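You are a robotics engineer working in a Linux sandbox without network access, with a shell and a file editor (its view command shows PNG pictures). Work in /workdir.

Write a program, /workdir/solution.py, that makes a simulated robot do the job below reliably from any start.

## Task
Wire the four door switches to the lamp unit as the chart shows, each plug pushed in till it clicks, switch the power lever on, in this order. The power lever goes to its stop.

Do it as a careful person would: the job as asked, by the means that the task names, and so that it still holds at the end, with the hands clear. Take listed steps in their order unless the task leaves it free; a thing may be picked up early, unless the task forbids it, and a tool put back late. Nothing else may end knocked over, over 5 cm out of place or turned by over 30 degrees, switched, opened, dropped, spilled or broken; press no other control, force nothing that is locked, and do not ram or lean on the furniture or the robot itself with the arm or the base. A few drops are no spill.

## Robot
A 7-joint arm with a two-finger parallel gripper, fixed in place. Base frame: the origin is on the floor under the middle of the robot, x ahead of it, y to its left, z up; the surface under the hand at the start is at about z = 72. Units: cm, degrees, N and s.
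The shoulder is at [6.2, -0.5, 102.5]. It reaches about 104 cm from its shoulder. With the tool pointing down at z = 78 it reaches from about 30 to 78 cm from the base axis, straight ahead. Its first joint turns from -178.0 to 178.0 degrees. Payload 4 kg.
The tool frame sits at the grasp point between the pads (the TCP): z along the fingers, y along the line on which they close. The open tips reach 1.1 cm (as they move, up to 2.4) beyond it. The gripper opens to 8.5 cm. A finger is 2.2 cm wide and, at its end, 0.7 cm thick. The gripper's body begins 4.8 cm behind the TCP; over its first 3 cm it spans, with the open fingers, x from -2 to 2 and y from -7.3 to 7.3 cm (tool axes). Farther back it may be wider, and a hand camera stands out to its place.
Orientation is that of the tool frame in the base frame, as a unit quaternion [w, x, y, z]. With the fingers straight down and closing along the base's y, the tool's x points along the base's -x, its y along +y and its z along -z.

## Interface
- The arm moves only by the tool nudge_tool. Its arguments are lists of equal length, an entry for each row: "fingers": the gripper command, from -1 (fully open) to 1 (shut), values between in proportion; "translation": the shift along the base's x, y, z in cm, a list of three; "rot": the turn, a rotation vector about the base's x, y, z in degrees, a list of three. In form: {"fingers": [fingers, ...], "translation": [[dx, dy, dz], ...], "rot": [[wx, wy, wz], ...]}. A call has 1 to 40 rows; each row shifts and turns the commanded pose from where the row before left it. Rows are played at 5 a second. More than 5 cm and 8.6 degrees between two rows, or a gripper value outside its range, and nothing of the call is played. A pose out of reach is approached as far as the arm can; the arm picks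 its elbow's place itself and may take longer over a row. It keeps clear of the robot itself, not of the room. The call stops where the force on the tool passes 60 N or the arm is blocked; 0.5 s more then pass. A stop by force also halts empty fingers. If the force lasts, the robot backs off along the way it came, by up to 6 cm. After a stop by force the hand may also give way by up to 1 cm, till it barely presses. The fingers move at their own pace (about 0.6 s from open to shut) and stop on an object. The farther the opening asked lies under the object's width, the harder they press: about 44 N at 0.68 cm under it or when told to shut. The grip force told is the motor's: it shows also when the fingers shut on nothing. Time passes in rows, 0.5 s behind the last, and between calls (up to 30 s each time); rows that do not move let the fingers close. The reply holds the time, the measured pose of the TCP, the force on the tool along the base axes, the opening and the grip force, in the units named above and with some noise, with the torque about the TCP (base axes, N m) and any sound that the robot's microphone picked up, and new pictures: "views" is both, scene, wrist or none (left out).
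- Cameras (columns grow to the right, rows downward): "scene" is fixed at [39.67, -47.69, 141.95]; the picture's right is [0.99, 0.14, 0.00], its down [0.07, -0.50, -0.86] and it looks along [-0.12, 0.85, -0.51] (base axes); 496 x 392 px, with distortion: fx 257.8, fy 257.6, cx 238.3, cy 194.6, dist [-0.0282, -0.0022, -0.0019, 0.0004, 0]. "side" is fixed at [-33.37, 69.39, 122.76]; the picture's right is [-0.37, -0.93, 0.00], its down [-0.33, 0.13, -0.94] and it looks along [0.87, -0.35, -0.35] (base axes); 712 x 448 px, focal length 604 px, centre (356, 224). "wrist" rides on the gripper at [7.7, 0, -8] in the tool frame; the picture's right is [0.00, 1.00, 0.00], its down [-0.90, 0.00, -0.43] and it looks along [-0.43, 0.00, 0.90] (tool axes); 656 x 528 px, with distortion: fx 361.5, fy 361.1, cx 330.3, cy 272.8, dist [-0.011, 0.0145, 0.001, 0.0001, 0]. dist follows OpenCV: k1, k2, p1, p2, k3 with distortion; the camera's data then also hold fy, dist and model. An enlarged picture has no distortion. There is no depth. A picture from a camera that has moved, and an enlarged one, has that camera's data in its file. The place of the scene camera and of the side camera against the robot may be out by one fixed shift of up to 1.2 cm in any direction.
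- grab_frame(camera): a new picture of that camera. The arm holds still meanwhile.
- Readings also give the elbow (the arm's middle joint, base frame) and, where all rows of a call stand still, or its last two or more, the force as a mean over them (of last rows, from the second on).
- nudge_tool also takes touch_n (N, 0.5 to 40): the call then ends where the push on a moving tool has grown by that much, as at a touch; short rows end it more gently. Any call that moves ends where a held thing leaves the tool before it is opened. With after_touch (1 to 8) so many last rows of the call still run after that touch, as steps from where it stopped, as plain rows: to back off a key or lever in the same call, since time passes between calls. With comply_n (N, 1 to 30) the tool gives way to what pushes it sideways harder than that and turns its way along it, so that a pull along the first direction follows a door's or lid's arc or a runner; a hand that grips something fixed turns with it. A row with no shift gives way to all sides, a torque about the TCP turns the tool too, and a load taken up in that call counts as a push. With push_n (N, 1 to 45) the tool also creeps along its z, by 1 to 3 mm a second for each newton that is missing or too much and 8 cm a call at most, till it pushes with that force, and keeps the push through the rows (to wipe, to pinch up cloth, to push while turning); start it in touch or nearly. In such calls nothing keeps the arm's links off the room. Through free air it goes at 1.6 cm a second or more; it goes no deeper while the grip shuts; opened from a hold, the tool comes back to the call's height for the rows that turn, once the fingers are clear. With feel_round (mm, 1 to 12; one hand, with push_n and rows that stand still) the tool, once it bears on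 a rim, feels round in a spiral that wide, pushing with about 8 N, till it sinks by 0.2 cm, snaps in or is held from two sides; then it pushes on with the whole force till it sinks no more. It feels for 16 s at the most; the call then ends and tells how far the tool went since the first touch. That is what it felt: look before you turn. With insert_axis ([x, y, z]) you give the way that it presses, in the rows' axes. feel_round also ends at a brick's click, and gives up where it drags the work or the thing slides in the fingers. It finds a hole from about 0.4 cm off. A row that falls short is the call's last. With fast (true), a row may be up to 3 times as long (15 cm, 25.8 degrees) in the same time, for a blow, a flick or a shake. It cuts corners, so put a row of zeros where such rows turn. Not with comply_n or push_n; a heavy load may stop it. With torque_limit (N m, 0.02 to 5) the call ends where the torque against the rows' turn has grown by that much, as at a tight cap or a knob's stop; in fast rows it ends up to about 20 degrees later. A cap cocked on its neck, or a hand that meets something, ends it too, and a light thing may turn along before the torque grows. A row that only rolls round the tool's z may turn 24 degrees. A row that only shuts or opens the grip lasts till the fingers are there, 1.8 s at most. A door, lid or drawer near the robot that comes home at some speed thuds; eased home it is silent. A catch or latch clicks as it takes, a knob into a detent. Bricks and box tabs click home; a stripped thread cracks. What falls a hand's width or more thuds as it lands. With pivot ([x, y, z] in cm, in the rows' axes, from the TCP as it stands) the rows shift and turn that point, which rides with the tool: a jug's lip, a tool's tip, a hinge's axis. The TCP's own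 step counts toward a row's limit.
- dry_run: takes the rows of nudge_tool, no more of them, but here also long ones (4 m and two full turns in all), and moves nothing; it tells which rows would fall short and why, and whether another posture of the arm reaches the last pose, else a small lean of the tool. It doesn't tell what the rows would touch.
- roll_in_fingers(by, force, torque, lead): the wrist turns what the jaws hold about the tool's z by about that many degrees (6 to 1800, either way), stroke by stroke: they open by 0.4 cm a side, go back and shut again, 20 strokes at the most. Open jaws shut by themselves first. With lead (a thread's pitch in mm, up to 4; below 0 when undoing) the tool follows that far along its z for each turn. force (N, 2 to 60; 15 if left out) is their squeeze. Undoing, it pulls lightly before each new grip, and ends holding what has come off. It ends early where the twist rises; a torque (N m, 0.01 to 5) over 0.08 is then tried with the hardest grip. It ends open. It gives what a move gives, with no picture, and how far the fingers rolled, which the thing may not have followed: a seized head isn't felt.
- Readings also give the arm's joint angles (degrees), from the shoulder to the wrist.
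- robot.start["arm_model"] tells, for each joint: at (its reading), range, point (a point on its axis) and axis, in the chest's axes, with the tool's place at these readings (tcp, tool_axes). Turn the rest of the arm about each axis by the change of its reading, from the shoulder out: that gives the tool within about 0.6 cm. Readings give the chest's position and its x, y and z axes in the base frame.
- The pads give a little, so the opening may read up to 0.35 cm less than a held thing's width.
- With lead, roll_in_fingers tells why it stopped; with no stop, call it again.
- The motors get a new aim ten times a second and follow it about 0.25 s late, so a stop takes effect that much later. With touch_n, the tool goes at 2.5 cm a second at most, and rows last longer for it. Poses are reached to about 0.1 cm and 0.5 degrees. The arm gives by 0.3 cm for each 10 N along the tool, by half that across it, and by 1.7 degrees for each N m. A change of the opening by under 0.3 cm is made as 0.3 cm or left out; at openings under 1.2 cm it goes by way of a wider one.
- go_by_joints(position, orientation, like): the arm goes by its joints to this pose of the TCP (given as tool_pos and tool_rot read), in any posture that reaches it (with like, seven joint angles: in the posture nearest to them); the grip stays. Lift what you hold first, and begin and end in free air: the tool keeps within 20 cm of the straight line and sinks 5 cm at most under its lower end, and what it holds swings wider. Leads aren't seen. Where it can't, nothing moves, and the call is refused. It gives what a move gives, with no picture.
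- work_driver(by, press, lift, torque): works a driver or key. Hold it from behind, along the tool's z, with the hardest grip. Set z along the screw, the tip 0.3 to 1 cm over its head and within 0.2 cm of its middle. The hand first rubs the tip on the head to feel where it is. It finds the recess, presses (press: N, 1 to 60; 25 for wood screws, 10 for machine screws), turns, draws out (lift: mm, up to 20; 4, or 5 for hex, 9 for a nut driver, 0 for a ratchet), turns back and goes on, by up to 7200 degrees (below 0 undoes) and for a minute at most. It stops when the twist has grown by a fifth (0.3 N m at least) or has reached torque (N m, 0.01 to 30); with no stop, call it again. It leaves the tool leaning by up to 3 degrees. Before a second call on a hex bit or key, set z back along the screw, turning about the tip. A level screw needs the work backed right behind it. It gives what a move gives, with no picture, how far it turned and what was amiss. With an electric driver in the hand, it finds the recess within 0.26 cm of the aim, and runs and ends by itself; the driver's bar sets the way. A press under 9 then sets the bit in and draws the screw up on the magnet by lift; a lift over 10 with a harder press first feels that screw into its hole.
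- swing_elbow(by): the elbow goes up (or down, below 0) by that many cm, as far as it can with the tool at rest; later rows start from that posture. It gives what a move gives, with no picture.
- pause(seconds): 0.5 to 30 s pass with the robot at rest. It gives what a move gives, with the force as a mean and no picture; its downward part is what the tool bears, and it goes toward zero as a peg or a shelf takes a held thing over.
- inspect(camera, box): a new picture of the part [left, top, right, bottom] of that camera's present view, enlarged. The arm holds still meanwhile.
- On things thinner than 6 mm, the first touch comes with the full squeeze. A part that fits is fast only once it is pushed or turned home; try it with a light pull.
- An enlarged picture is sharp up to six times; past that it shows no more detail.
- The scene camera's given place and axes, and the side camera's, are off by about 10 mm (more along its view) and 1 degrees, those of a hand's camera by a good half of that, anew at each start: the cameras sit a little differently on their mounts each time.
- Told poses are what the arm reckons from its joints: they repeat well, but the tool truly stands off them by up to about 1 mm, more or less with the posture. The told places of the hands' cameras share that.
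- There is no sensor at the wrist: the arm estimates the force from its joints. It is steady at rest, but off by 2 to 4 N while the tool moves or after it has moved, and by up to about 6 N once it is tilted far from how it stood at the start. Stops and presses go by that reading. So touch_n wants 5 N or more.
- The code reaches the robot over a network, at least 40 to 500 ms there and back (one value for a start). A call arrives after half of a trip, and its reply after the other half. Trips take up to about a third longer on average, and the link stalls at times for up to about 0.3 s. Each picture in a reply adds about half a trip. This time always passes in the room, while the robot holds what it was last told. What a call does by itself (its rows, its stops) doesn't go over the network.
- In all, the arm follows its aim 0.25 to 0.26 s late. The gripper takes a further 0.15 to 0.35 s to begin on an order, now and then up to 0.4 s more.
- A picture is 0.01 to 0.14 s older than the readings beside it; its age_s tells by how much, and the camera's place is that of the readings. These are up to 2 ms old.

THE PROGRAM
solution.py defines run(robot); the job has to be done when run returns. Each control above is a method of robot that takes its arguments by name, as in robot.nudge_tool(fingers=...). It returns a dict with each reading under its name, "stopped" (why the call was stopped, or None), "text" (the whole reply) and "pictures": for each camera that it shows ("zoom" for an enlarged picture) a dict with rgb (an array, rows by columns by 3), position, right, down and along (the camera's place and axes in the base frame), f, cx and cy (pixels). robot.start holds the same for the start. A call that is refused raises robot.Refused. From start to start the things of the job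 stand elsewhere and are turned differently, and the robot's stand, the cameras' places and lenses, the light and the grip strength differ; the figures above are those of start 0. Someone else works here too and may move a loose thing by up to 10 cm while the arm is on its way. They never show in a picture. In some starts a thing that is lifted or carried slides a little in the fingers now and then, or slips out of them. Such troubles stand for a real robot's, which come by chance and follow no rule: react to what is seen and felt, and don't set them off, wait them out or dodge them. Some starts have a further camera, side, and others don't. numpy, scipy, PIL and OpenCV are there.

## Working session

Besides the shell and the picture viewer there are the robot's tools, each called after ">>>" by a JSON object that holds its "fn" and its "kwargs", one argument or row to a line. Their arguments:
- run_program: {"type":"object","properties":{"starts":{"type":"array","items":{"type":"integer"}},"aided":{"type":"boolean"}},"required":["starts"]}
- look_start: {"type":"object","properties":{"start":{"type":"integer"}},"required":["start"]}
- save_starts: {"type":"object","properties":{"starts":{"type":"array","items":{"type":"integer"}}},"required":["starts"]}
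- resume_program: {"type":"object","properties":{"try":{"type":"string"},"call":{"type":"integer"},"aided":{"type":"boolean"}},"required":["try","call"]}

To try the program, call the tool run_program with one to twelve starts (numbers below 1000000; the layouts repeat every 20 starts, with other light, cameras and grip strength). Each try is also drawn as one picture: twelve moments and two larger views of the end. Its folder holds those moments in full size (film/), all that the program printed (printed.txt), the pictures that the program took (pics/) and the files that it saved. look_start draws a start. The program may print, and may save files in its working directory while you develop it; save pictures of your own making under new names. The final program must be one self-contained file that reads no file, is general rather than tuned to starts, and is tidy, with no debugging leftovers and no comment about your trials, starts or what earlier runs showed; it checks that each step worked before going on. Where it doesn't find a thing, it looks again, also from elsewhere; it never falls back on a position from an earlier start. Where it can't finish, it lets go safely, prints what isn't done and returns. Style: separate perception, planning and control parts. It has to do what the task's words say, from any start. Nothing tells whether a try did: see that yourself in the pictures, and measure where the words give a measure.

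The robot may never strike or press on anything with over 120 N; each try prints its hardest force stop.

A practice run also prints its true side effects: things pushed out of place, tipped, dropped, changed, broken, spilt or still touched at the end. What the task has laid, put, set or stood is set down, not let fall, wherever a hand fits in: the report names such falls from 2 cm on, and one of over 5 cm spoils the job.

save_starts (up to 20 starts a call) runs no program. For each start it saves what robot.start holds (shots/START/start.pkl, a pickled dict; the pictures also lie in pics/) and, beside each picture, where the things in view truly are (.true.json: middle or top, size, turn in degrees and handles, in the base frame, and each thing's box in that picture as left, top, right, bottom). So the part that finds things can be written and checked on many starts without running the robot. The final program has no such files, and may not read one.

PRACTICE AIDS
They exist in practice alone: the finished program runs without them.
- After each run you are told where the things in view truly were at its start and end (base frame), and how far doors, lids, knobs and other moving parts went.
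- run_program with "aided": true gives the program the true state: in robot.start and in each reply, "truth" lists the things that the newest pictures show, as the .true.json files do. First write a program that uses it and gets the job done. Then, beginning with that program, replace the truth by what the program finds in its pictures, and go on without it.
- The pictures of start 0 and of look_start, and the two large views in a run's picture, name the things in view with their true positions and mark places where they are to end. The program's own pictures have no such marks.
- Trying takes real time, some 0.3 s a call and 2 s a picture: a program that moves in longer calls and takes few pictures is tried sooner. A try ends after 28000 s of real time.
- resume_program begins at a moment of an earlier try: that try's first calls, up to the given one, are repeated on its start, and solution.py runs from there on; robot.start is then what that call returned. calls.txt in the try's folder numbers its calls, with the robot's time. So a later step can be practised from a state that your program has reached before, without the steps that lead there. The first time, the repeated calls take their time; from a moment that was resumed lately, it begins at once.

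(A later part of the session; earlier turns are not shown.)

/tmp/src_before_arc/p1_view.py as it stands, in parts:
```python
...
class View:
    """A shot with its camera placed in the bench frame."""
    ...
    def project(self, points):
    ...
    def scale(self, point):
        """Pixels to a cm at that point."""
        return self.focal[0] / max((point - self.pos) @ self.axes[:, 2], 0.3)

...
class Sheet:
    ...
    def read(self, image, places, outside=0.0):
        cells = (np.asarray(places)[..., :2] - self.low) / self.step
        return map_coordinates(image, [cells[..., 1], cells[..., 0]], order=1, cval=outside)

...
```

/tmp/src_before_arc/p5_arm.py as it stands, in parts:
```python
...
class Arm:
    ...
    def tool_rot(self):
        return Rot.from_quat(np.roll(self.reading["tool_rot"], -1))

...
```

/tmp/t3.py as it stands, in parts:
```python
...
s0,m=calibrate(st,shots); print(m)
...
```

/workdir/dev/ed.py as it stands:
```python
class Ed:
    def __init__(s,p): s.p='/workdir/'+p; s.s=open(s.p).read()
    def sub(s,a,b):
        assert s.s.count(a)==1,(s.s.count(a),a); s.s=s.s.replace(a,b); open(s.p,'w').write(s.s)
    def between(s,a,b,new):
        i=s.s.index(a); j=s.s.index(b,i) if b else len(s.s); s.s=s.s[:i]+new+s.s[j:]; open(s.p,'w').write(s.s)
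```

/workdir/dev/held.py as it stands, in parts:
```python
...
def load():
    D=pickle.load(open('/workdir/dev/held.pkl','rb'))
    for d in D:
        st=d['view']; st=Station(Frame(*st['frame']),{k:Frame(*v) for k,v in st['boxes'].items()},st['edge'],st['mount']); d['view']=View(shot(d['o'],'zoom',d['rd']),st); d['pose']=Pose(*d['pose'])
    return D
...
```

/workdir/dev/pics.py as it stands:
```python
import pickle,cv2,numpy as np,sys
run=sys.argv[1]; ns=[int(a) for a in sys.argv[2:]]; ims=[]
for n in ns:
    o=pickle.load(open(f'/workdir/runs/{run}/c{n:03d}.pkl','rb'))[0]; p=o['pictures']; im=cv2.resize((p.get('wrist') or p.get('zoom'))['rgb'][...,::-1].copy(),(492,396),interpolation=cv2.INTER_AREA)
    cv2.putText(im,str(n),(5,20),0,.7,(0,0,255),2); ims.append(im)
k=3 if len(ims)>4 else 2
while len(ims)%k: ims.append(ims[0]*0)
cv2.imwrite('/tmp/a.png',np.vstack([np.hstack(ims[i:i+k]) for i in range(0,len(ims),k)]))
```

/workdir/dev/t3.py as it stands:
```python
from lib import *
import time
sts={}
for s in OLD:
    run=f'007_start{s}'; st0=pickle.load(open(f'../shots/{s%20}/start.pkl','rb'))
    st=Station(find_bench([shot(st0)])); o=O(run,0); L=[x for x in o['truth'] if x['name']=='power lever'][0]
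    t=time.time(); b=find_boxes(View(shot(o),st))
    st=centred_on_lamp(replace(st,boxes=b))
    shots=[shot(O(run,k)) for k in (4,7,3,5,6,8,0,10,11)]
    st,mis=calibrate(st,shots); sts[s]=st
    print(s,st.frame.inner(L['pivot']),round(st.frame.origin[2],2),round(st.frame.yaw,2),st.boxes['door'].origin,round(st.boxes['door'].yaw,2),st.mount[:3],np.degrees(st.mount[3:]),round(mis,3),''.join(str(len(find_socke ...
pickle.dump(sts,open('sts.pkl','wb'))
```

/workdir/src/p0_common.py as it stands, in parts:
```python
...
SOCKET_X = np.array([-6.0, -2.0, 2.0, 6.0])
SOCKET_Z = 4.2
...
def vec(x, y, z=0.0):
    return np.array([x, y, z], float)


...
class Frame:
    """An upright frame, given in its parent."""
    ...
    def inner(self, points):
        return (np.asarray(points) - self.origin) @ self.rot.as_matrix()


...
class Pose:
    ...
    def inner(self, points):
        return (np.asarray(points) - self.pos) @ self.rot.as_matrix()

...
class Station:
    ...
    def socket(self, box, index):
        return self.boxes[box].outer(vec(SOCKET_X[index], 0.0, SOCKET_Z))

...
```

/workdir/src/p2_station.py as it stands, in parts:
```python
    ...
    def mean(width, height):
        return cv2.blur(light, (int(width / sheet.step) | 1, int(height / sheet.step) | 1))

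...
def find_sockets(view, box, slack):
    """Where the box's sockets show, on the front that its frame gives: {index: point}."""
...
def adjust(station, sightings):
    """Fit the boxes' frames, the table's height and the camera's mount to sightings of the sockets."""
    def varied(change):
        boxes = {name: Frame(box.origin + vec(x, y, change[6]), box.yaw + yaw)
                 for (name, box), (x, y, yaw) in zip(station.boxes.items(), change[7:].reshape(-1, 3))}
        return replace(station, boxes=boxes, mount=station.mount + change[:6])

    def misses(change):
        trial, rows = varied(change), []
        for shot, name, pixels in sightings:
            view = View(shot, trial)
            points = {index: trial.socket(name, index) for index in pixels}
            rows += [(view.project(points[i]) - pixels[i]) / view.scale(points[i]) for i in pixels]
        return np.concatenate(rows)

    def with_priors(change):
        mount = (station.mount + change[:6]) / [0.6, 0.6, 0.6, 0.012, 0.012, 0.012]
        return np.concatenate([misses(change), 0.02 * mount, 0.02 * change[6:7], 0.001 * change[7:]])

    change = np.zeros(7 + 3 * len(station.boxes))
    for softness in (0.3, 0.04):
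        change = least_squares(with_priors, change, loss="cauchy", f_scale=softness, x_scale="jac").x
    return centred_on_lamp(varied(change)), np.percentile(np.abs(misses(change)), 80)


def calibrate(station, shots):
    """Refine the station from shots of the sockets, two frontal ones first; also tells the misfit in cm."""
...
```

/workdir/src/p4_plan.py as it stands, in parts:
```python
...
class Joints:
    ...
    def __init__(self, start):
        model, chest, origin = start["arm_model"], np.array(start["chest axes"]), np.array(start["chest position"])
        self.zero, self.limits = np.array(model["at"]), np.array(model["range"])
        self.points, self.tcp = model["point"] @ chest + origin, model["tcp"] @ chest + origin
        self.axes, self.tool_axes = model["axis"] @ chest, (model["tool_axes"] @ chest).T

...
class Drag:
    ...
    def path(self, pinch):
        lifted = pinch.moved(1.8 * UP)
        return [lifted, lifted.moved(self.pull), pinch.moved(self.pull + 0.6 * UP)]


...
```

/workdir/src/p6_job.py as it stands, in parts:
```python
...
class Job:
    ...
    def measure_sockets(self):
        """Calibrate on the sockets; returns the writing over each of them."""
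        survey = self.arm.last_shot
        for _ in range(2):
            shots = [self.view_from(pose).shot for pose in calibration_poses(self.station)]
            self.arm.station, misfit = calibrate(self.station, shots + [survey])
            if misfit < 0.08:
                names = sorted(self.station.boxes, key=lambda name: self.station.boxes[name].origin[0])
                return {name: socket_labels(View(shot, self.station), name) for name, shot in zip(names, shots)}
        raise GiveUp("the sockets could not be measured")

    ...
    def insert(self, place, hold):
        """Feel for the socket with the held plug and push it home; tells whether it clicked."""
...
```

View /tmp/a.png

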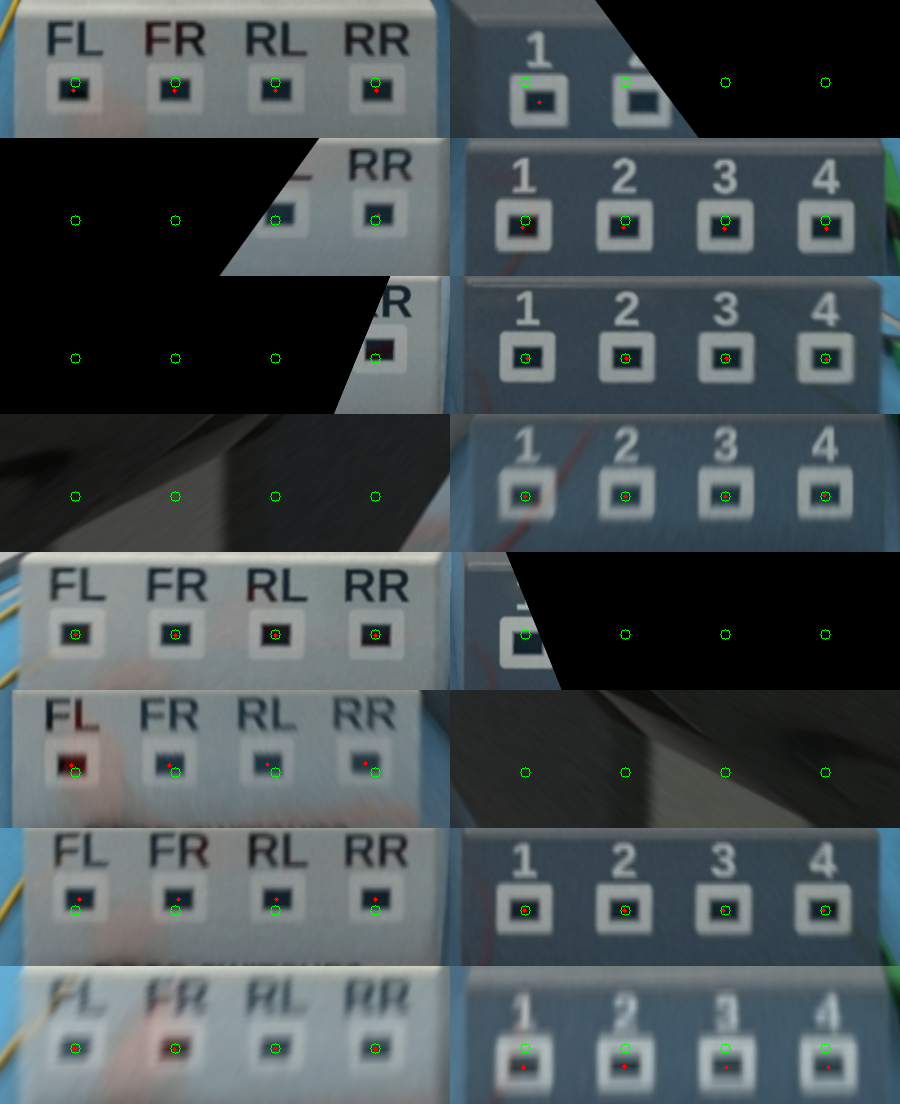

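```bash
cd /workdir && cat > /tmp/t4.py <<'E'
exec(open('/tmp/t3.py').read().split('ims=[]')[0])
sightings=[]
for k,s in enumerate(shots):
    v=View(s,s0)
    for n in s0.boxes:
        h=find_sockets(v,s0.boxes[n],0.9)
        if len(h)>1: sightings.append((s,n,{i:v.project(p) for i,p in h.items()},k))
station=s0
def varied(change):
    boxes = {name: Frame(box.origin + vec(x, y, change[6]), box.yaw + yaw) for (name, box), (x, y, yaw) in zip(station.boxes.items(), change[7:].reshape(-1, 3))}
    return replace(station, boxes=boxes, mount=station.mount + change[:6])
def misses(change):
    trial, rows = varied(change), []
    for shot, name, pixels,_ in sightings:
        view = View(shot, trial)
        points = {index: trial.socket(name, index) for index in pixels}
        rows += [(view.project(points[i]) - pixels[i]) / view.scale(points[i]) for i in pixels]
    return np.concatenate(rows)
r=least_squares(misses,np.zeros(13),x_scale='jac'); print(r.x,np.percentile(abs(r.fun),80),r.nfev,r.status)
i=0
for s,n,p,k in sightings: print(k,n,r.fun[i:i+2*len(p)].reshape(-1,2).mean(0)); i+=2*len(p)
for s in shots: print(s.tool_rot.inv().apply(np.array(s.picture['position'])-s.tool_pos), s.tool_rot.inv().apply(s.picture['along']))
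E
python3 /tmp/t4.py 019_start44;python3 /tmp/t4.py 019_start42
```

```text
0.17110459001918202
[-0.05  0.03 -0.13 -0.01  0.   -0.01  0.17  0.01 -0.    0.3  -0.02  0.11  0.37] 0.11124301140820987 5 2
0 door [0.06 0.22]
1 lamp [-0.02  0.1 ]
2 lamp [ 0.07 -0.04]
3 lamp [ 0.02 -0.09]
4 door [-0.01  0.06]
5 door [-0.09 -0.02]
6 lamp [-0.05 -0.16]
6 door [-0.02 -0.22]
7 lamp [0.03 0.12]
7 door [0.01 0.03]
[ 7.65  0.04 -8.04] [-0.43  0.    0.9 ]
[ 7.65  0.05 -8.06] [-0.43  0.    0.9 ]
[ 7.65  0.06 -8.05] [-0.43  0.    0.9 ]
[ 7.64 -0.   -8.06] [-0.43  0.    0.9 ]
[ 7.6   0.01 -8.02] [-0.43 -0.    0.9 ]
[ 7.69  0.03 -8.04] [-0.43 -0.    0.9 ]
[ 7.66  0.02 -8.04] [-0.43  0.    0.9 ]
[ 7.65  0.02 -8.06] [-0.43 -0.    0.9 ]
0.07502864668574177
[-0.05  0.14 -0.04  0.    0.   -0.    0.06  0.03  0.04  0.09  0.02  0.    0.05] 0.06746292169717967 5 2
0 door [0.01 0.13]
1 lamp [-0.02  0.06]
2 lamp [0.07 0.  ]
3 lamp [-0.01 -0.04]
4 door [0.02 0.02]
5 door [-0.07 -0.02]
6 lamp [-0.   -0.14]
6 door [ 0.01 -0.11]
7 lamp [-0.    0.04]
7 door [-0.    0.05]
[ 7.69 -0.06 -8.08] [-0.43  0.    0.9 ]
[ 7.69 -0.06 -8.1 ] [-0.43  0.    0.9 ]
[ 7.65 -0.09 -8.05] [-0.43  0.    0.9 ]
[ 7.71 -0.05 -8.06] [-0.43  0.    0.9 ]
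[ 7.69 -0.05 -8.07] [-0.43  0.    0.9 ]
[ 7.65 -0.05 -8.04] [-0.43  0.    0.9 ]
[ 7.65 -0.06 -8.06] [-0.43  0.    0.9 ]
[ 7.67 -0.08 -8.05] [-0.43  0.    0.9 ]
```

```bash
cd /workdir && sed -n '1,45p' runs/019_start44/log.txt | cut -c1-105
```

```text
  1 t1.3 nudge1 [-16.04  -7.75  41.04] y-45 p-0.1 r-0 F[0 0 0] w8.51 g0 q78 6 -1 84 0 90 101  
  2 t3.6 nudge7 [ 4.3   8.03 36.08] y0 p0.1 r0 F[1 0 0] w8.51 g0 q34 21 -16 75 5 85 176  
  3 t7.2 go_by0 [ 4.26  8.03 36.01] y0 p-0.3 r-0 F[ 1 -1 -2] w8.51 g0 q7 37 -74 74 35 94 150  
  4 t8.7 nudge3 [-0.02  7.94 35.98] y0 p0.3 r0 F[ 2 -2  0] w8.51 g0 q12 36 -73 74 34 93 146  
  5 t9.7 nudge1 [ 0.    7.95 35.97] y0 p0.3 r0 F[ 2 -2  0] w8.51 g0 q12 36 -73 75 34 93 146 {'views': 'wr
  6 t12.8 nudge9 [-21.97  -4.64  16.33] y-0 p9.9 r0 F[ 0 -1  1] w8.51 g0 q46 51 -56 82 54 66 113  
  7 t13.9 nudge1 [-21.94  -4.62  16.37] y-0 p9.9 r0 F[ 0 -1  1] w8.51 g0 q46 51 -56 82 54 66 113 {'views'
  8 t16.3 nudge7 [ 0.01 -4.31 16.38] y-0 p10.0 r-0 F[ 1 -2  0] w8.51 g0 q15 46 -61 97 53 58 131  
  9 t17.3 nudge1 [-0.04 -4.32 16.4 ] y-0 p10.1 r-0 F[ 1 -1  0] w8.51 g0 q15 46 -61 97 53 58 131 {'views':
  10 t19.9 nudge8 [-5.32 -6.34 14.14] y-40 p29.9 r0 F[ 2 -1  0] w8.51 g0 q52 37 -31 108 67 51 58  
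  11 t21.0 nudge1 [-5.31 -6.34 14.17] y-40 p29.9 r0 F[ 2 -1  0] w8.51 g0 q52 37 -31 108 67 51 58 {'views'
  12 t22.5 nudge1 [-5.33 -6.34 14.93] y-40 p29.8 r0 F[ 1 -1 -1] w8.51 g0 q51 36 -32 108 66 52 60  
  13 t24.9 nudge7 [ 5.04 -9.92 36.02] y0 p0.3 r0 F[ 1  0 -2] w8.51 g0 q5 41 -84 75 42 97 145  
  14 t36.9 go_by0 [ 5.02 -9.87 35.99] y0 p0.1 r0 F[-1 -1  0] w8.51 g0 q85 29 69 78 152 -91 26  
  15 t39.2 nudge7 [ 1.37 -1.62 16.87] y40 p-0.3 r-0 F[ 2 -2  0] w8.51 g0 q75 46 50 82 144 -70 64  
  16 t40.2 nudge1 [ 1.34 -1.64 16.92] y40 p-0.2 r-0 F[ 2 -1  0] w8.51 g0 q75 46 50 82 144 -69 63 {'views'
  17 t42.6 nudge6 [-16.54  -6.73  14.16] y40 p30.1 r-0 F[-1  0  0] w8.51 g0 q78 31 22 117 102 -23 94  
  18 t43.6 nudge1 [-16.53  -6.69  14.21] y40 p30.2 r-0 F[-1  0  0] w8.51 g0 q78 31 22 117 102 -23 94 {'vi
  19 t44.8 nudge1 [-16.62  -6.76  14.94] y40 p30.2 r-0 F[ 0  0 -1] w8.51 g0 q79 30 23 116 105 -23 91  
  20 t48.5 nudge13 [-23.37  -1.88  17.  ] y-40 p-0.1 r0 F[ 1 -1  0] w8.51 g0 q98 59 65 64 128 -84 -38  
  21 t49.6 nudge1 [-23.39  -1.88  17.03] y-40 p-0.1 r0 F[ 1 -1  0] w8.51 g0 q98 59 65 64 128 -84 -38 {'vi
  22 t52.0 nudge7 [-10.9   -9.22  22.78] y-0 p10.1 r-0 F[-1 -1  0] w8.51 g0 q109 36 68 99 142 -61 14  
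  23 t53.0 nudge1 [-10.91  -9.2   22.77] y-0 p10.0 r-0 F[-1  0  0] w8.51 g0 q109 36 68 99 142 -61 14 {'vi
= calibrate [, 0.17] 
  24 t59.7 nudge5 [-21.97  -4.68  16.36] y0 p10.0 r-0 F[ 1 -1  1] w8.51 g0 q107 51 62 84 134 -62 4  
  25 t60.7 nudge1 [-21.97  -4.67  16.41] y0 p10.0 r-0 F[ 1 -1  1] w8.51 g0 q107 51 62 84 134 -62 5 {'view
  26 t63.1 nudge7 [-0.02 -4.36 16.36] y-0 p10.0 r0 F[1 0 0] w8.51 g0 q87 42 60 99 133 -55 33  
  27 t64.1 nudge1 [-0.06 -4.36 16.35] y-0 p10.0 r-0 F[1 0 0] w8.51 g0 q87 42 60 99 133 -55 33 {'views': '
  28 t67.7 nudge8 [-5.25 -6.27 14.12] y-40 p29.9 r-0 F[ 0 -1  0] w8.51 g0 q111 47 62 109 150 -30 -36  
  29 t68.8 nudge1 [-5.24 -6.3  14.14] y-40 p29.8 r-0 F[ 0 -1  0] w8.51 g0 q111 47 62 109 150 -30 -36 {'vi
  30 t70.3 nudge1 [-5.26 -6.27 15.05] y-40 p29.8 r-0 F[ 0 -1 -2] w8.51 g0 q112 47 63 109 150 -32 -36  
  31 t72.5 nudge7 [  5.22 -10.32  36.  ] y0 p0.2 r0 F[1 0 0] w8.51 g0 q76 24 51 78 162 -87 17  
  32 t74.3 go_by0 [  5.25 -10.32  35.95] y-0 p0.1 r0 F[ 1 -1  0] w8.51 g0 q85 30 71 78 152 -91 26  
  33 t76.6 nudge7 [ 1.44 -1.63 16.88] y40 p-0.2 r-0 F[ 1 -1  1] w8.51 g0 q75 46 50 81 144 -70 63  
  34 t77.7 nudge1 [ 1.43 -1.65 16.97] y40 p-0.1 r-0 F[ 1 -1  1] w8.51 g0 q75 46 50 81 144 -70 63 {'views'
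  35 t80.0 nudge6 [-16.66  -6.64  14.19] y40 p29.8 r-0 F[-1  0 -1] w8.51 g0 q80 32 26 116 103 -25 92  
  36 t81.0 nudge1 [-16.66  -6.64  14.19] y40 p29.8 r-0 F[-1  1 -1] w8.51 g0 q80 32 26 116 103 -25 92 {'vi
  37 t82.2 nudge1 [-16.69  -6.63  14.95] y40 p29.8 r-0 F[-1  0 -2] w8.51 g0 q81 31 27 115 106 -26 90  
  38 t85.9 nudge13 [-23.4   -1.96  16.91] y-40 p0.1 r-0 F[ 1 -1  0] w8.51 g0 q98 60 66 63 127 -85 -39  
  39 t87.0 nudge1 [-23.4   -1.96  16.95] y-40 p0.1 r-0 F[ 1 -1  0] w8.51 g0 q98 60 66 63 127 -85 -39 {'vi
  40 t89.4 nudge7 [-10.98  -9.19  22.83] y-0 p10.2 r-0 F[ 1 -1  0] w8.51 g0 q108 37 70 98 140 -62 15  
  41 t90.5 nudge1 [-10.99  -9.18  22.8 ] y-0 p10.1 r-0 F[ 1 -1  0] w8.51 g0 q108 38 70 98 140 -62 15 {'vi
= calibrate [, 0.04] 
  42 t96.7 nudge6 [-11.08  -5.02  30.89] y-1 p28.0 r0 F[-1 -1  0] w8.51 g0 q100 17 41 100 175 -40 -15  ['
  43 t97.7 nudge1 [-11.08  -5.02  30.9 ] y-1 p28.0 r0 F[-1 -1 -1] w8.51 g0 q100 17 41 100 175 -40 -15 {'v
```

```bash
cd /workdir && cat > /tmp/t5.py <<'E'
import sys; sys.path.insert(0,'/workdir/dev')
from replay import *
for run,pairs in (('019_start44',((7,25),(9,27),(11,29),(16,34),(18,36),(21,39),(23,41))),('028_start54',((7,25),(9,27),(11,32),(16,37)))):
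  G=lambda i:shot(pickle.load(open(f'/workdir/runs/{run}/c{i:03d}.pkl','rb'))[0])
  st=station(run,43) if '44' in run else calibrate(station(run,7),[G(i) for i in (7,9,11,16,18,21,23,5)])[0]
  for p in pairs:
    out=[]
    for i in p:
        v=View(G(i),st)
        for n in st.boxes:
            h=find_sockets(v,st.boxes[n],0.9)
            if len(h)>3: out.append((i,n,np.mean([(st.boxes[n].inner(q)-vec(SOCKET_X[k],0,SOCKET_Z))[[0,2]] for k,q in h.items()],0)))
    print(out)
E
python3 /tmp/t5.py
```

```text
[(7, 'door', array([ 0.14, -0.38])), (25, 'door', array([-0.03, -0.  ]))]
[(9, 'lamp', array([ 0.05, -0.42])), (27, 'lamp', array([0.03, 0.03]))]
[(11, 'lamp', array([ 0.33, -0.21])), (29, 'lamp', array([-0.01,  0.02]))]
[(16, 'lamp', array([-0.03, -0.02])), (34, 'lamp', array([-0.03, -0.05]))]
[(18, 'door', array([ 0.09, -0.03])), (36, 'door', array([ 0.04, -0.07]))]
[(21, 'door', array([-0.  , -0.02])), (39, 'door', array([ 0.01, -0.04]))]
[(23, 'lamp', array([-0.11,  0.37])), (23, 'door', array([0.11, 0.32])), (41, 'lamp', array([-0.14,  0.33])), (41, 'door', array([0.07, 0.28]))]
[(7, 'door', array([0.01, 0.04])), (25, 'door', array([-0.02, -0.04]))]
[(9, 'lamp', array([0.06, 0.04])), (27, 'lamp', array([-0.01, -0.09]))]
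[(11, 'lamp', array([-0.01, -0.  ])), (32, 'lamp', array([-0.02, -0.07]))]
[(16, 'lamp', array([-0.02, -0.05])), (37, 'lamp', array([ 0.  , -0.03]))]
```

```bash
cd /workdir && for r in runs/019_start4* runs/027* runs/028*; do r=$(basename $r); echo $r inserts $(grep -c "^= insert" runs/$r/log.txt) ok $(grep -c "^= insert True" runs/$r/log.txt) $(python3 dev/summ.py $r | grep -o "probes[0-9]*" | tr '\n' ' '); done
```

```text
019_start42 inserts 9 ok 6 probes6 probes6 probes6
019_start44 inserts 10 ok 8 probes6 probes3 probes6 probes3
027_start41 inserts 8 ok 8
027_start43 inserts 9 ok 8 probes2 probes4
027_start45 inserts 6 ok 6
027_start46 inserts 9 ok 8 probes4
028_start47 inserts 7 ok 7
028_start48 inserts 9 ok 8 probes2 probes2
028_start49 inserts 8 ok 7 probes4
028_start50 inserts 8 ok 8 probes2
028_start51 inserts 2 ok 2
028_start52 inserts 9 ok 8 probes4 probes2 probes2
028_start53 inserts 0 ok 0
028_start54 inserts 0 ok 0
```

```bash
cd /workdir && python3 dev/summ.py 028_start47 | cut -c1-230 | head -40
```

```text
##### 028_start47
 J@3 ! DRY row_2,_3,_4,_5_(row_2:_joint_7_at_its_end_(1_is_at_t J@14
35 t81 [([-2.4 -2.2] y-52 m0.9), ([0.2 -6.1] y-56 m0.9)] roll14 white INdoor2 J@38 heldp-0.4r-13 OK
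54 t128 [([0.1 -6.2] y-48 m0.9)] white INlamp0 OK
71 t168 [([-26.8 -15.4] y124 m0.9), ([-29.5 -11.6] y124 m0.9)] red INlamp3 OK
98 t242 []
100 t247 [([-31.9 13.3] y-28 m0.7), ([-35.8 15.6] y-28 m0.7)] plan_grasp:NO@100 plan_grasp:NO@100 yellow Drag([-35.9 0.9 0.] y164 by [13.5 -16.0 0.]) J@105
118 t281 [([-32.8 1.2] y8 m0.9), ([-27.9 -3.2] y28 m0.9)] plan_grasp:NO@118 yellow INdoor3 OK
136 t322 [([-32.7 1.0] y16 m0.9)] plan_grasp:NO@136 yellow Drag([-31.5 -2.9 0.] y-159 by [-0. -6. 0.])
151 t347 [([-31.8 -4.6] y20 m0.8)] yellow INlamp2 OK
167 t396 [([11.3 12.3] y-12 m0.8), ([16.0 11.4] y-12 m0.8)] plan_grasp:NO@167 green INlamp1 OK
185 t450 [([9.4 10.8] y-8 m0.8)] plan_grasp:NO@185 green Drag([8.6 -6.7 0.] y170 by [-0. -9. 0.])
   x 2
215 t502 [([16.7 -9.2] y-44 m0.9)] green INdoor0 OK check_sockets@236
248 t588 [] check_sockets@252
```

```bash
cd /workdir && python3 - <<'E'
import sys; sys.path.insert(0,'dev')
from ed import Ed
e=Ed('src/p2_station.py')
e.sub("for softness in (0.3, 0.04):","for softness in (0.5, 0.15):")
e=Ed('src/p6_job.py')
e.sub("""        for _ in range(2):
            shots = [self.view_from""","""        for tolerance in (0.08, 0.13, 0.2):
            shots = [self.view_from""")
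e.sub("if misfit < 0.08:","if misfit < tolerance:")
E
cd dev && OMP_NUM_THREADS=1 timeout 550 python3 calib.py 0; cd ..; sed -n "/^ \+71 /,/^ \+88 /p" runs/028_start47/log.txt | sed 's/ q[-0-9 ]*//; s/  */ /g' | cut -c1-170; grep -E "^ +[0-9]+ .*wrist" runs/028_start47/log.txt | awk '{print $1}' | tr '\n' ' '
```

```text
019_start42 0.063 door[-21.99   0.01   0.  ] 0.04 z72.17 [0.02 0.13 0.13] |
019_start44 0.101 door[-22.02  -0.08   0.  ] 0.07 z72.02 [ 0.02 -0.19  0.22] |
027_start41 0.012 door[-22.01   0.02   0.  ] -0.04 z72.04 [0.25 0.13 0.03] |
027_start43 0.016 door[-22.    -0.01   0.  ] 0.02 z72.03 [-0.36  0.07 -0.75] |
027_start45 0.022 door[-21.99  -0.01   0.  ] -0.00 z71.93 [ 0.1  -0.09  0.59] |
027_start46 0.012 door[-22.02   0.     0.  ] 0.01 z72.06 [0.46 0.92 0.7 ] |
028_start47 0.025 door[-22.01   0.01   0.  ] -0.00 z72.12 [-0.21  0.02  0.47] |
028_start48 0.016 door[-22.02   0.02   0.  ] -0.02 z72.02 [0.28 1.02 0.29] |
028_start49 0.022 door[-21.99   0.03   0.  ] -0.08 z72.15 [ 0.06  0.16 -0.82] |
028_start50 0.014 door[-21.99   0.01   0.  ] 0.01 z72.05 [ 0.18 -0.24  0.42] |
028_start51 0.009 door[-22.01   0.     0.  ] -0.01 z72.00 [-0.02  0.3  -0.34] |
028_start52 0.013 door[-22.01   0.     0.  ] -0.01 z72.03 [ 0.35  0.26 -0.04] |
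028_start53 0.016 door[-22.    -0.01   0.  ] 0.01 z72.00 [ 0.71  0.33 -0.71] |
028_start54 0.028 door[-22.03   0.     0.  ] 0.06 z72.20 [-0.35  0.73 -0.76] |
 71 t167.7 nudge1 [-27.35 -10.91 23.53] y0 p-9.8 r0 F[ 0 -1 1] w8.53 g0{'views': 'wrist'} 
= search [Plug([-26.86 -15.44 0.65] y124 p0.0 r0 m0.95), Plug([-29.56 -11.69 0.65] y124 p0.0 r0 m0.92)] | true r[-26.75 -15.66 0.48] 125/90h1.3 r[-29.3 -11.85 0.48] 125/9
= plan_grasp Grasp(Pose([-28.88 -11.23 2.71] y124 p10 r0) o3.0) | true r[-26.75 -15.66 0.48] 125/90h1.3 r[-29.3 -11.85 0.48] 125/90h1.3
= plan_grasp Grasp(Pose([-26.18 -14.98 2.71] y124 p10 r0) o3.0) | true r[-26.75 -15.66 0.48] 125/90h1.3 r[-29.3 -11.85 0.48] 125/90h1.3
> plug_in red Plug([-29.56 -11.69 0.65] y124 p0.0 r0 m0.92) [lamp, 3] Grasp(Pose([-28.88 -11.23 2.71] y124 p10 r0) o3.0)
 72 t174.3 nudge19 [-28.87 -11.07 15.06] y124 p9.9 r0 F[ 0 -1 1] w3.0 g0
 73 t175.1 nudge1 [-28.88 -11.08 15.09] y124 p9.8 r-0 F[ 0 -1 1] w3.0 g0{'views': 'wrist'} 
= refine_plug Plug([-29.37 -11.8 0.65] y124 p0.0 r0 m0.96) | true r[-26.75 -15.66 0.48] 125/90h1.3 r[-29.3 -11.85 0.48] 125/90h1.3
= between_fingers False | true r[-26.75 -15.66 0.48] 125/90h1.3 r[-29.3 -11.85 0.48] 125/90h1.3
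 74 t176.4 nudge3 [-28.75 -11.31 8.75] y124 p9.9 r0 F[-1 0 2] w3.0 g0
 75 t178.8 nudge5 [-28.73 -11.41 4.14] y125 p10.4 r0 F[0 0 2] w3.0 g0{'touch_n': 12} 
 76 t180.6 nudge6 [-28.67 -11.37 2.75] y124 p9.7 r-0 F[ 0 -1 2] w3.0 g0{'touch_n': 7} 
= lower_onto 0.04 
 77 t182.1 nudge3 [-28.72 -11.37 2.8 ] y124 p9.7 r-0 F[0 0 2] w1.6 g30
= pick Hold([-0.41 -0. 2.25] p9.7 r-0) | true r[-26.75 -15.66 0.48] 125/90h1.3 r[-29.3 -11.85 0.58] 125/90h1.3
> carry [Pose([-28.69 -11.41 5.65] y124 p10 r0), Pose([-26.45 -10.61 7.26] y102 p10 r0), Pose([-24.32 -9.84 9.17] y80 p10 r0), Pose([-22.31 -9.05 10.15] y58 p10 r0)]
 78 t196.3 nudge40 [-0.46 -7.32 8.21] y-47 p9.9 r0 F[-1 -1 1] w1.6 g30{'touch_n': 14} 
 79 t201.2 nudge12 [ 6.01 -9.24 5.61] y-0 p9.8 r0 F[ 0 -1 0] w1.6 g30{'touch_n': 14} 
= carry True 
 80 inspect 
= held_plug Plug([ 5.87 -8.43 3.45] y-0 p0.0 r0 m0.00) | true r[ -0.53 -20.2 -19.72] 33/17h4.2 r[ 5.91 -8.55 3.38] 0/90h1.3
= checked_hold Hold([-0.43 0. 2.27] p9.8 r0) | true r[ -0.53 -20.2 -19.72] 33/17h4.2 r[ 5.91 -8.55 3.38] 0/90h1.3
 81 t207.0 nudge11 [ 5.97 -4.29 6.36] y0 p9.7 r0 F[-1 0 2] w1.6 g30{'touch_n': 14} 
 82 t207.8 nudge1 [ 5.97 -3.81 6.36] y-0 p9.8 r0 F[-1 -1 1] w1.6 g30
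 83 t211.9 nudge19 [ 6.08 -2.51 6.39] y-0 p9.5 r-0 F[-1 -2 1] w1.6 g30{'touch_n': 11} ['stopped in row 18: the force on the tool changed by as much ']
 84 t215.8 nudge27 [ 6.1 -1.96 6.35] y-0 p7.8 r0 F[-1 -1 2] w1.6 g30{'touch_n': 32} ['heard: snap', 'stopped in row 16: the force on the tool changed by as much ']
= push True 
= insert True 
 85 t217.4 nudge3 [ 6.1 -1.96 6.35] y-0 p7.8 r0 F[-1 0 3] w2.8 g0
 86 t219.0 nudge5 [ 6.14 -1.91 14.94] y-0 p7.9 r0 F[1 0 1] w2.8 g0
= plug_in True | true r[ -0.8 -21.05 -20.02] 53/3h3.9 r[ 6.04 -1.34 4.08] 0/90h1.4
 87 t221.8 nudge10 [-27.43 -10.82 23.53] y0 p-9.8 r0 F[0 0 1] w8.53 g0
 88 t222.6 nudge1 [-27.42 -10.81 23.54] y0 p-9.8 r0 F[0 0 1] w8.53 g0{'views': 'wrist'} 
5 7 9 11 16 18 21 23 25 27 29 31 33 35 40 54 56 71 73 88 90 92 94 96 98 100 102 107 118 120 136 138 140 151 153 167 169 185 187 189 200 202 204 215 217 234 236 238 240 242 244 246 248 250 252 254 256 258 260 262 264 266 268 
```

```bash
cd /workdir && python3 dev/summ.py 028_start49 | cut -c1-210 | head -32; python3 dev/summ.py 028_start51 | cut -c1-210 | head -30; cat dev/ov.py
```

```text
##### 028_start49
 J@3 J@14
35 t99 [([-0.7 -5.7] y-84 m0.9), ([-1.1 -1.0] y-84 m0.7)] plan_grasp:NO@35 white INdoor2 OK
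51 t151 [([-1.1 -1.2] y-84 m0.8)] plan_grasp:NO@51 plan_drag:NO@53
   x 2
59 t177 [([-25.9 -12.4] y88 m0.9), ([-25.7 -7.9] y88 m0.9)] red INlamp3 LEFT@66 carry:NO@67 lay_aside@67 put_down@67 plug_in:NO@69
71 t208 [([-25.9 -12.4] y88 m0.9), ([-26.0 -7.8] y84 m0.9)] red INlamp3 OK
89 t270 [([-20.8 -15.1] y88 m0.7)] red INdoor1 turn_over@95 plug_in:NO@102
104 t313 [([-14.0 -15.4] y40 m0.8)] red INdoor1 turn_over@110 tipped:NO@111 plug_in:NO@117
119 t354 [([-14.3 -11.1] y20 m0.7)] red INdoor1 turn_over@125 plug_in:NO@132
   x 2
149 t440 [([3.0 -8.8] y-20 m0.8)] red INdoor1 heldp-19.5r0 OK
166 t496 [([-39.1 4.6] y28 m0.9), ([-34.9 6.7] y28 m0.8)] roll-20 yellow INdoor3 heldp-0.8r14 insert:NO@192 probes4 heldp-0.8r6 OK
202 t602 [([-32.5 -0.9] y60 m0.8)] plan_grasp:NO@202 plan_drag:NO@204
206 t613 [([-32.5 -0.9] y60 m0.8)] plan_grasp:NO@206 yellow Drag([-16.9 -8.9 0.] y-139 by [-5.2 -3. 0.])
221 t647 [([-31.7 0.4] y48 m0.8)] plan_grasp:NO@221 yellow Drag([-17.4 -13.0 0.] y140 by [-5.9 1.0 0.]) locate_cord:NO@225
   x 2
233 t678 [([-31.7 0.4] y48 m0.7)] plan_grasp:NO@233 yellow Drag([-17.4 -8.9 0.] y-62 by [-1.3 -3.7 0.])
   x 3
277 t779 [([16.2 8.9] y-24 m0.9), ([12.0 10.9] y-24 m0.9)] green INlamp1 OK
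296 t844 [([10.9 2.6] y-44 m0.8)] plan_grasp:NO@296 green Drag([-4.6 -7.2 0.] y161 by [2.5 -3.0 0.])
   x 4
356 t989 [([17.7 -5.8] y-72 m0.9)] green INdoor0 OK check_sockets@377
379 t1070 [([-1.1 -1.0] y-80 m0.6)] plan_grasp:NO@379 white Drag([-17.4 -6.9 0.] y133 by [-10.3 -6. 0.]) locate_cord:NO@383
   x 2
395 t1114 [([-1.1 -1.0] y-80 m0.6)] plan_grasp:NO@395 plan_drag:NO@397
   x 2
403 t1138 [([-32.2 0.5] y68 m0.8)] plan_grasp:NO@403 yellow Drag([-22.9 -12.3 0.] y-149 by [-3.9 0.6 0.])
   x 3
447 t1242 [([-30.7 -0.4] y56 m0.7)] plan_grasp:NO@447 yellow Drag([-17.6 -9.5 0.] y-148 by [8.8 1.5 0.]) between_fingers@451
453 t1259 [([-30.7 -0.4] y56 m0.7)] plan_grasp:NO@453 yellow Drag([-10.8 -9.1 0.] y-22 by [3.4 2. 0.])
468 t1296 [([-27.2 -3.7] y68 m0.6)] plan_grasp:NO@468 yellow Drag([-13.6 -8.6 0.] y-123 by [5.9 1.0 0.]) locate_cord:NO@472
##### 028_start51
 J@11
32 t82 [([-40.9 -10.5] y52 m0.6), ([-41.1 -7.8] y128 m0.6)] white INlamp0 pick:NO@34 plug_in:NO@34
44 t117 [([4.1 -15.5] y-80 m0.9), ([3.2 -11.0] y-80 m0.7)] plan_grasp:NO@44 white INdoor2 heldp-6.0r1 checked_hold:NO@51 lay_aside@51 put_down@53 plug_in:NO@57
59 t165 [([-40.9 -10.5] y48 m0.6), ([-41.1 -8.0] y128 m0.6)] white INlamp0 pick:NO@61 plug_in:NO@61
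63 t179 [([-41.1 -10.7] y48 m0.6), ([-41.1 -7.8] y128 m0.6)] plan_drag:NO@65 plan_drag:NO@67
73 t203 [([1.7 -9.6] y-72 m0.9), ([-25.6 -9.9] y56 m0.8)] plan_grasp:NO@73 plan_grasp:NO@73 white Drag([-3.4 -11.6 0.] y115 by [-2.5 -3.0 0.]) J@78
101 t268 [([-25.6 -9.9] y48 m0.9)] plan_grasp:NO@101 white Drag([-8.4 -15.4 0.] y-66 by [3.9 -0.6 0.])
115 t301 [([-1.2 -12.6] y-68 m0.8), ([-40.9 -10.5] y52 m0.6)] white INlamp0 pick:NO@117 plug_in:NO@117
   x 2
133 t344 [([-28.9 -6.5] y100 m0.9)] plan_grasp:NO@133 red Drag([-23.3 -6.0 0.] y-96 by [-0. -9. 0.]) between_fingers@137
149 t388 [([-28.9 -6.6] y100 m0.9)] plan_grasp:NO@149 plan_drag:NO@151
   x 2
167 t435 [([-31.6 2.6] y12 m0.9), ([-36.3 1.5] y12 m0.9)] plan_grasp:NO@167 roll-8 yellow INdoor3 heldp-0.4r6 checked_hold:NO@175 lay_aside@175 put_down@177 plug_in:NO@181
187 t497 [([-32.4 0.2] y0 m0.9), ([-1.8 -14.0] y-72 m0.6)] plan_grasp:NO@187 plan_grasp:NO@187 yellow Drag([-22.8 -15.8 0.] y-134 by [-15.7 2.7 0.]) ! DRY row_6,_7,_8,_9,_10_(row_6:_joint_5,_7_at_its_end_(1_ J@
209 t581 [([-32.4 0.2] y0 m0.9)] plan_grasp:NO@209 yellow Drag([-24.6 -13.3 0.] y-152 by [-15.7 2.7 0.]) ! DRY row_3,_4,_5,_6,_7,_8,_9,_10_(row_3:_joint_5,_7_at_it J@214 J@238
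240 t673 [([-36.3 3.6] y-24 m0.9)] yellow INdoor3 heldp-6.4r-0 checked_hold:NO@248 lay_aside@248 put_down@250 plug_in:NO@254
266 t752 [([-34.5 -6.9] y0 m0.9)] yellow INlamp2 between_fingers@268 OK
295 t836 []
297 t840 [([13.0 5.4] y8 m0.9), ([17.5 6.2] y8 m0.9)] roll8 roll-14 green INlamp1 J@300 heldp0.0r-6 checked_hold:NO@308 lay_aside@308 put_down@310 plug_in:NO@314
318 t917 [([8.9 -8.4] y-4 m0.9), ([17.2 6.0] y-16 m0.9)] roll-8 green INdoor0 between_fingers@320 checked_hold:NO@326 lay_aside@326 put_down@328 plug_in:NO@332
338 t975 [([-32.8 -8.1] y20 m0.9), ([1.9 -11.1] y-84 m0.8)] green INlamp1 OK
354 t1026 [([3.8 -11.0] y-60 m0.9)] plan_grasp:NO@354 plan_drag:NO@356
358 t1036 [([3.8 -11.0] y-60 m0.8)] plan_grasp:NO@358 plan_drag:NO@360 check_sockets@362
366 t1054 [([-6.7 -11.6] y-84 m0.8), ([-41.1 -10.7] y48 m0.6)] plan_grasp:NO@366 white INlamp0 pick:NO@368 plug_in:NO@368
   x 2
378 t1081 [([-41.1 -10.7] y52 m0.6), ([-41.1 -7.7] y132 m0.6)] white INlamp0 pick:NO@380 plug_in:NO@380
382 t1094 [([-6.6 -11.6] y92 m0.8), ([-41.1 -10.7] y44 m0.6)] plan_grasp:NO@382 plan_drag:NO@384 plan_drag:NO@386
388 t1110 [([-41.1 -10.7] y48 m0.6), ([-41.1 -7.8] y128 m0.6)] white INlamp0 pick:NO@390 plug_in:NO@390
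394 t1128 [([-25.8 -8.6] y28 m0.6), ([-41.1 -10.7] y48 m0.6)] plan_grasp:NO@394 white INlamp0 pick:NO@396 plug_in:NO@396
# the overview pictures of a run (first look after each traced search), small
import pickle,cv2,numpy as np,sys,re
run=sys.argv[1]; ns=[]; n=0
for l in open(f'/workdir/runs/{run}/log.txt'):
    m=re.match(r"  (\d+) t.*views",l)
    if m: n=int(m[1])
    if l.startswith('= search'): ns.append(n)
a,b=(map(int,sys.argv[2:4]) if len(sys.argv)>2 else (0,9999)); ns=[n for n in ns if a<=n<=b][:12]; ims=[]
for n in ns:
    o=pickle.load(open(f'/workdir/runs/{run}/c{n:03d}.pkl','rb'))[0]; im=cv2.resize(o['pictures']['wrist']['rgb'][110:440,:,::-1][::-1,::-1].copy(),(459,231),interpolation=cv2.INTER_AREA)
    cv2.putText(im,str(n),(5,20),0,.6,(0,0,255),2); ims.append(im)
while len(ims)%3: ims.append(ims[0]*0)
cv2.imwrite('/tmp/a.png',np.vstack([np.hstack(ims[i:i+3]) for i in range(0,len(ims),3)]))
```

```bash
cd /workdir && python3 dev/pics.py 028_start51 26 28 30 32 34 44; sed -n "/^ \+24 /,/^ \+58 /p" runs/028_start51/log.txt | sed 's/ q[-0-9 ]*//; s/  */ /g' | cut -c1-170 | grep -v "nudge[0-9]* .*g0$"
```

```text
 24 t57.9 nudge1 [-27.35 -10.81 23.56] y0 p-10.2 r0 F[ 0 0 -1] w8.5 g0{'views': 'wrist'} 
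 26 t63.8 nudge1 [ 4.35 -10.93 23.47] y-0 p-9.5 r-0 F[1 0 0] w8.5 g0{'views': 'wrist'} 
 28 t69.5 nudge1 [-35.4 4.11 22.69] y0 p-0.3 r-0 F[1 1 1] w8.5 g0{'views': 'wrist'} 
 30 t75.8 nudge1 [12.41 6.04 23.17] y0 p-4.8 r0 F[0 0 0] w8.5 g0{'views': 'wrist'} 
 32 t81.9 nudge1 [-27.45 -10.92 23.5 ] y0 p-10.2 r0 F[ 0 0 -1] w8.5 g0{'views': 'wrist'} 
= search [Plug([-40.96 -10.58 0.65] y52 p0.0 r0 m0.62), Plug([-41.11 -7.88 0.65] y128 p0.0 r0 m0.60)] | true w[ 3.26 -11.01 0.6 ] -79/90h1.3 w[ 4.18 -15.46 0.6 ] -79/90h1
= plan_grasp Grasp(Pose([-40.47 -7.38 2.71] y128 p10 r0) o3.0) | true w[ 3.26 -11.01 0.6 ] -79/90h1.3 w[ 4.18 -15.46 0.6 ] -79/90h1.3
= plan_grasp Grasp(Pose([-40.32 -11.08 2.71] y52 p10 r0) o3.0) | true w[ 3.26 -11.01 0.6 ] -79/90h1.3 w[ 4.18 -15.46 0.6 ] -79/90h1.3
> plug_in white Plug([-41.11 -7.88 0.65] y128 p0.0 r0 m0.60) [lamp, 0] Grasp(Pose([-40.47 -7.38 2.71] y128 p10 r0) o3.0)
 34 t90.3 nudge1 [-40.42 -7.31 15.07] y128 p9.9 r0 F[1 0 0] w3.04 g0{'views': 'wrist'} 
= refine_plug Plug([-41.11 -7.32 0.65] y135 p0.0 r0 m0.49) | true w[ 3.26 -11.01 0.6 ] -79/90h1.3 w[ 4.18 -15.46 0.6 ] -79/90h1.3
= pick None | true w[ 3.26 -11.01 0.6 ] -79/90h1.3 w[ 4.18 -15.46 0.6 ] -79/90h1.3
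= plug_in False | true w[ 3.26 -11.01 0.6 ] -79/90h1.3 w[ 4.18 -15.46 0.6 ] -79/90h1.3
 36 t96.2 nudge1 [-27.42 -10.92 23.49] y0 p-9.9 r-0 F[ 0 1 -3] w8.5 g0{'views': 'wrist'} 
 38 t101.0 nudge1 [-35.43 4.1 22.68] y-0 p0.2 r0 F[ 1 0 -1] w8.5 g0{'views': 'wrist'} 
 40 t106.0 nudge1 [-11.01 -10.79 23.5 ] y0 p-10.0 r0 F[ 1 -1 0] w8.5 g0{'views': 'wrist'} 
 42 t111.7 nudge1 [-10.99 10.14 23.11] y-0 p-5.0 r-0 F[ 0 1 -2] w8.5 g0{'views': 'wrist'} 
 44 t116.7 nudge1 [ 4.41 -10.93 23.56] y0 p-10.0 r-0 F[-1 2 0] w8.5 g0{'views': 'wrist'} 
= search [Plug([ 4.19 -15.53 0.65] y-80 p0.0 r0 m0.96), Plug([ 3.29 -11.03 0.65] y-80 p0.0 r0 m0.78)] | true w[ 3.26 -11.01 0.6 ] -79/90h1.3 w[ 4.18 -15.46 0.6 ] -79/90h1
= plan_grasp None | true w[ 3.26 -11.01 0.6 ] -79/90h1.3 w[ 4.18 -15.46 0.6 ] -79/90h1.3
= plan_grasp Grasp(Pose([ 3.19 -15.71 2.75] y-80 p15 r0) o3.0) | true w[ 3.26 -11.01 0.6 ] -79/90h1.3 w[ 4.18 -15.46 0.6 ] -79/90h1.3
> plug_in white Plug([ 4.19 -15.53 0.65] y-80 p0.0 r0 m0.96) [door, 2] Grasp(Pose([ 3.19 -15.71 2.75] y-80 p15 r0) o3.0)
 46 t123.7 nudge1 [ 3.19 -15.64 15.12] y-80 p15.2 r0 F[1 0 0] w3.01 g0{'views': 'wrist'} 
= refine_plug Plug([ 4.12 -15.49 0.65] y-78 p0.0 r0 m0.83) | true w[ 3.26 -11.01 0.6 ] -79/90h1.3 w[ 4.18 -15.46 0.6 ] -79/90h1.3
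= between_fingers False | true w[ 3.26 -11.01 0.6 ] -79/90h1.3 w[ 4.18 -15.46 0.6 ] -79/90h1.3
 48 t127.8 nudge5 [ 3.22 -15.63 4.43] y-78 p15.0 r0 F[0 0 0] w3.01 g0{'touch_n': 12} 
 49 t129.9 nudge7 [ 3.11 -15.74 2.67] y-78 p15.0 r0 F[-1 -1 1] w2.97 g0{'touch_n': 7} 
= lower_onto -0.08 
 50 t131.8 nudge3 [ 3.12 -15.73 2.7 ] y-78 p15.0 r0 F[-1 -1 1] w1.61 g26
= pick Hold([-0.46 0. 2.25] p15.0 r0) | true w[ 3.26 -11.01 0.6 ] -79/90h1.3 w[ 4.18 -15.47 0.7 ] -78/90h1.3
> carry [Pose([ 3.12 -15.74 5.55] y-78 p15 r0), Pose([ 1.82 -14.29 8.55] y-56 p15 r0), Pose([ 0.65 -12.76 8.55] y-34 p15 r0), Pose([ -0.69 -11.02 8.55] y-27 p15 r0)]
 51 t148.2 nudge33 [-20.06 -9.32 8.68] y-0 p9.1 r-0 F[ 0 0 -1] w1.61 g26{'touch_n': 14} 
= carry True 
 52 inspect 
= held_plug Plug([-20.09 -8.42 6.54] y-0 p-6.0 r1 m0.00) | true w[ 3.2 -10.97 0.6 ] -76/90h1.3 w[-20.05 -8.38 6.5 ] 0/84h1.7
= checked_hold None | true w[ 3.2 -10.97 0.6 ] -76/90h1.3 w[-20.05 -8.38 6.5 ] 0/84h1.7
> lay_aside white Hold([-0.46 0. 2.25] p15.0 r0) white 4.00
> carry [Pose([-20.06 -9.32 8.65] y-0 p9 r0), Pose([-21.78 -9.81 8.65] y4 p9 r0), Pose([-23.51 -10.3 7.15] y8 p9 r0), Pose([-25.19 -11. 5.55] y12 p15 r0)]
 53 t155.3 nudge8 [-25.45 -10.95 5.53] y0 p14.8 r0 F[ 0 0 -1] w1.61 g26{'touch_n': 14} 
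= carry True 
> put_down white Hold([-0.46 0. 2.25] p15.0 r0)
 54 t156.5 nudge2 [-25.45 -10.98 4.23] y0 p14.8 r0 F[-1 0 -2] w1.61 g26{'touch_n': 12} 
 55 t158.4 nudge6 [-25.45 -10.92 2.76] y0 p15.0 r-0 F[-1 0 0] w1.61 g26{'touch_n': 7} 
= put_down None | true w[ 1.77 -9.73 0.8 ] -86/90h1.6 w[-25.57 -9.9 0.6 ] 55/90h1.3
= lay_aside None | true w[ 1.77 -9.73 0.8 ] -86/90h1.6 w[-25.57 -9.9 0.6 ] 55/90h1.3
= plug_in False | true w[ 1.77 -9.73 0.8 ] -86/90h1.6 w[-25.57 -9.9 0.6 ] 55/90h1.3
```

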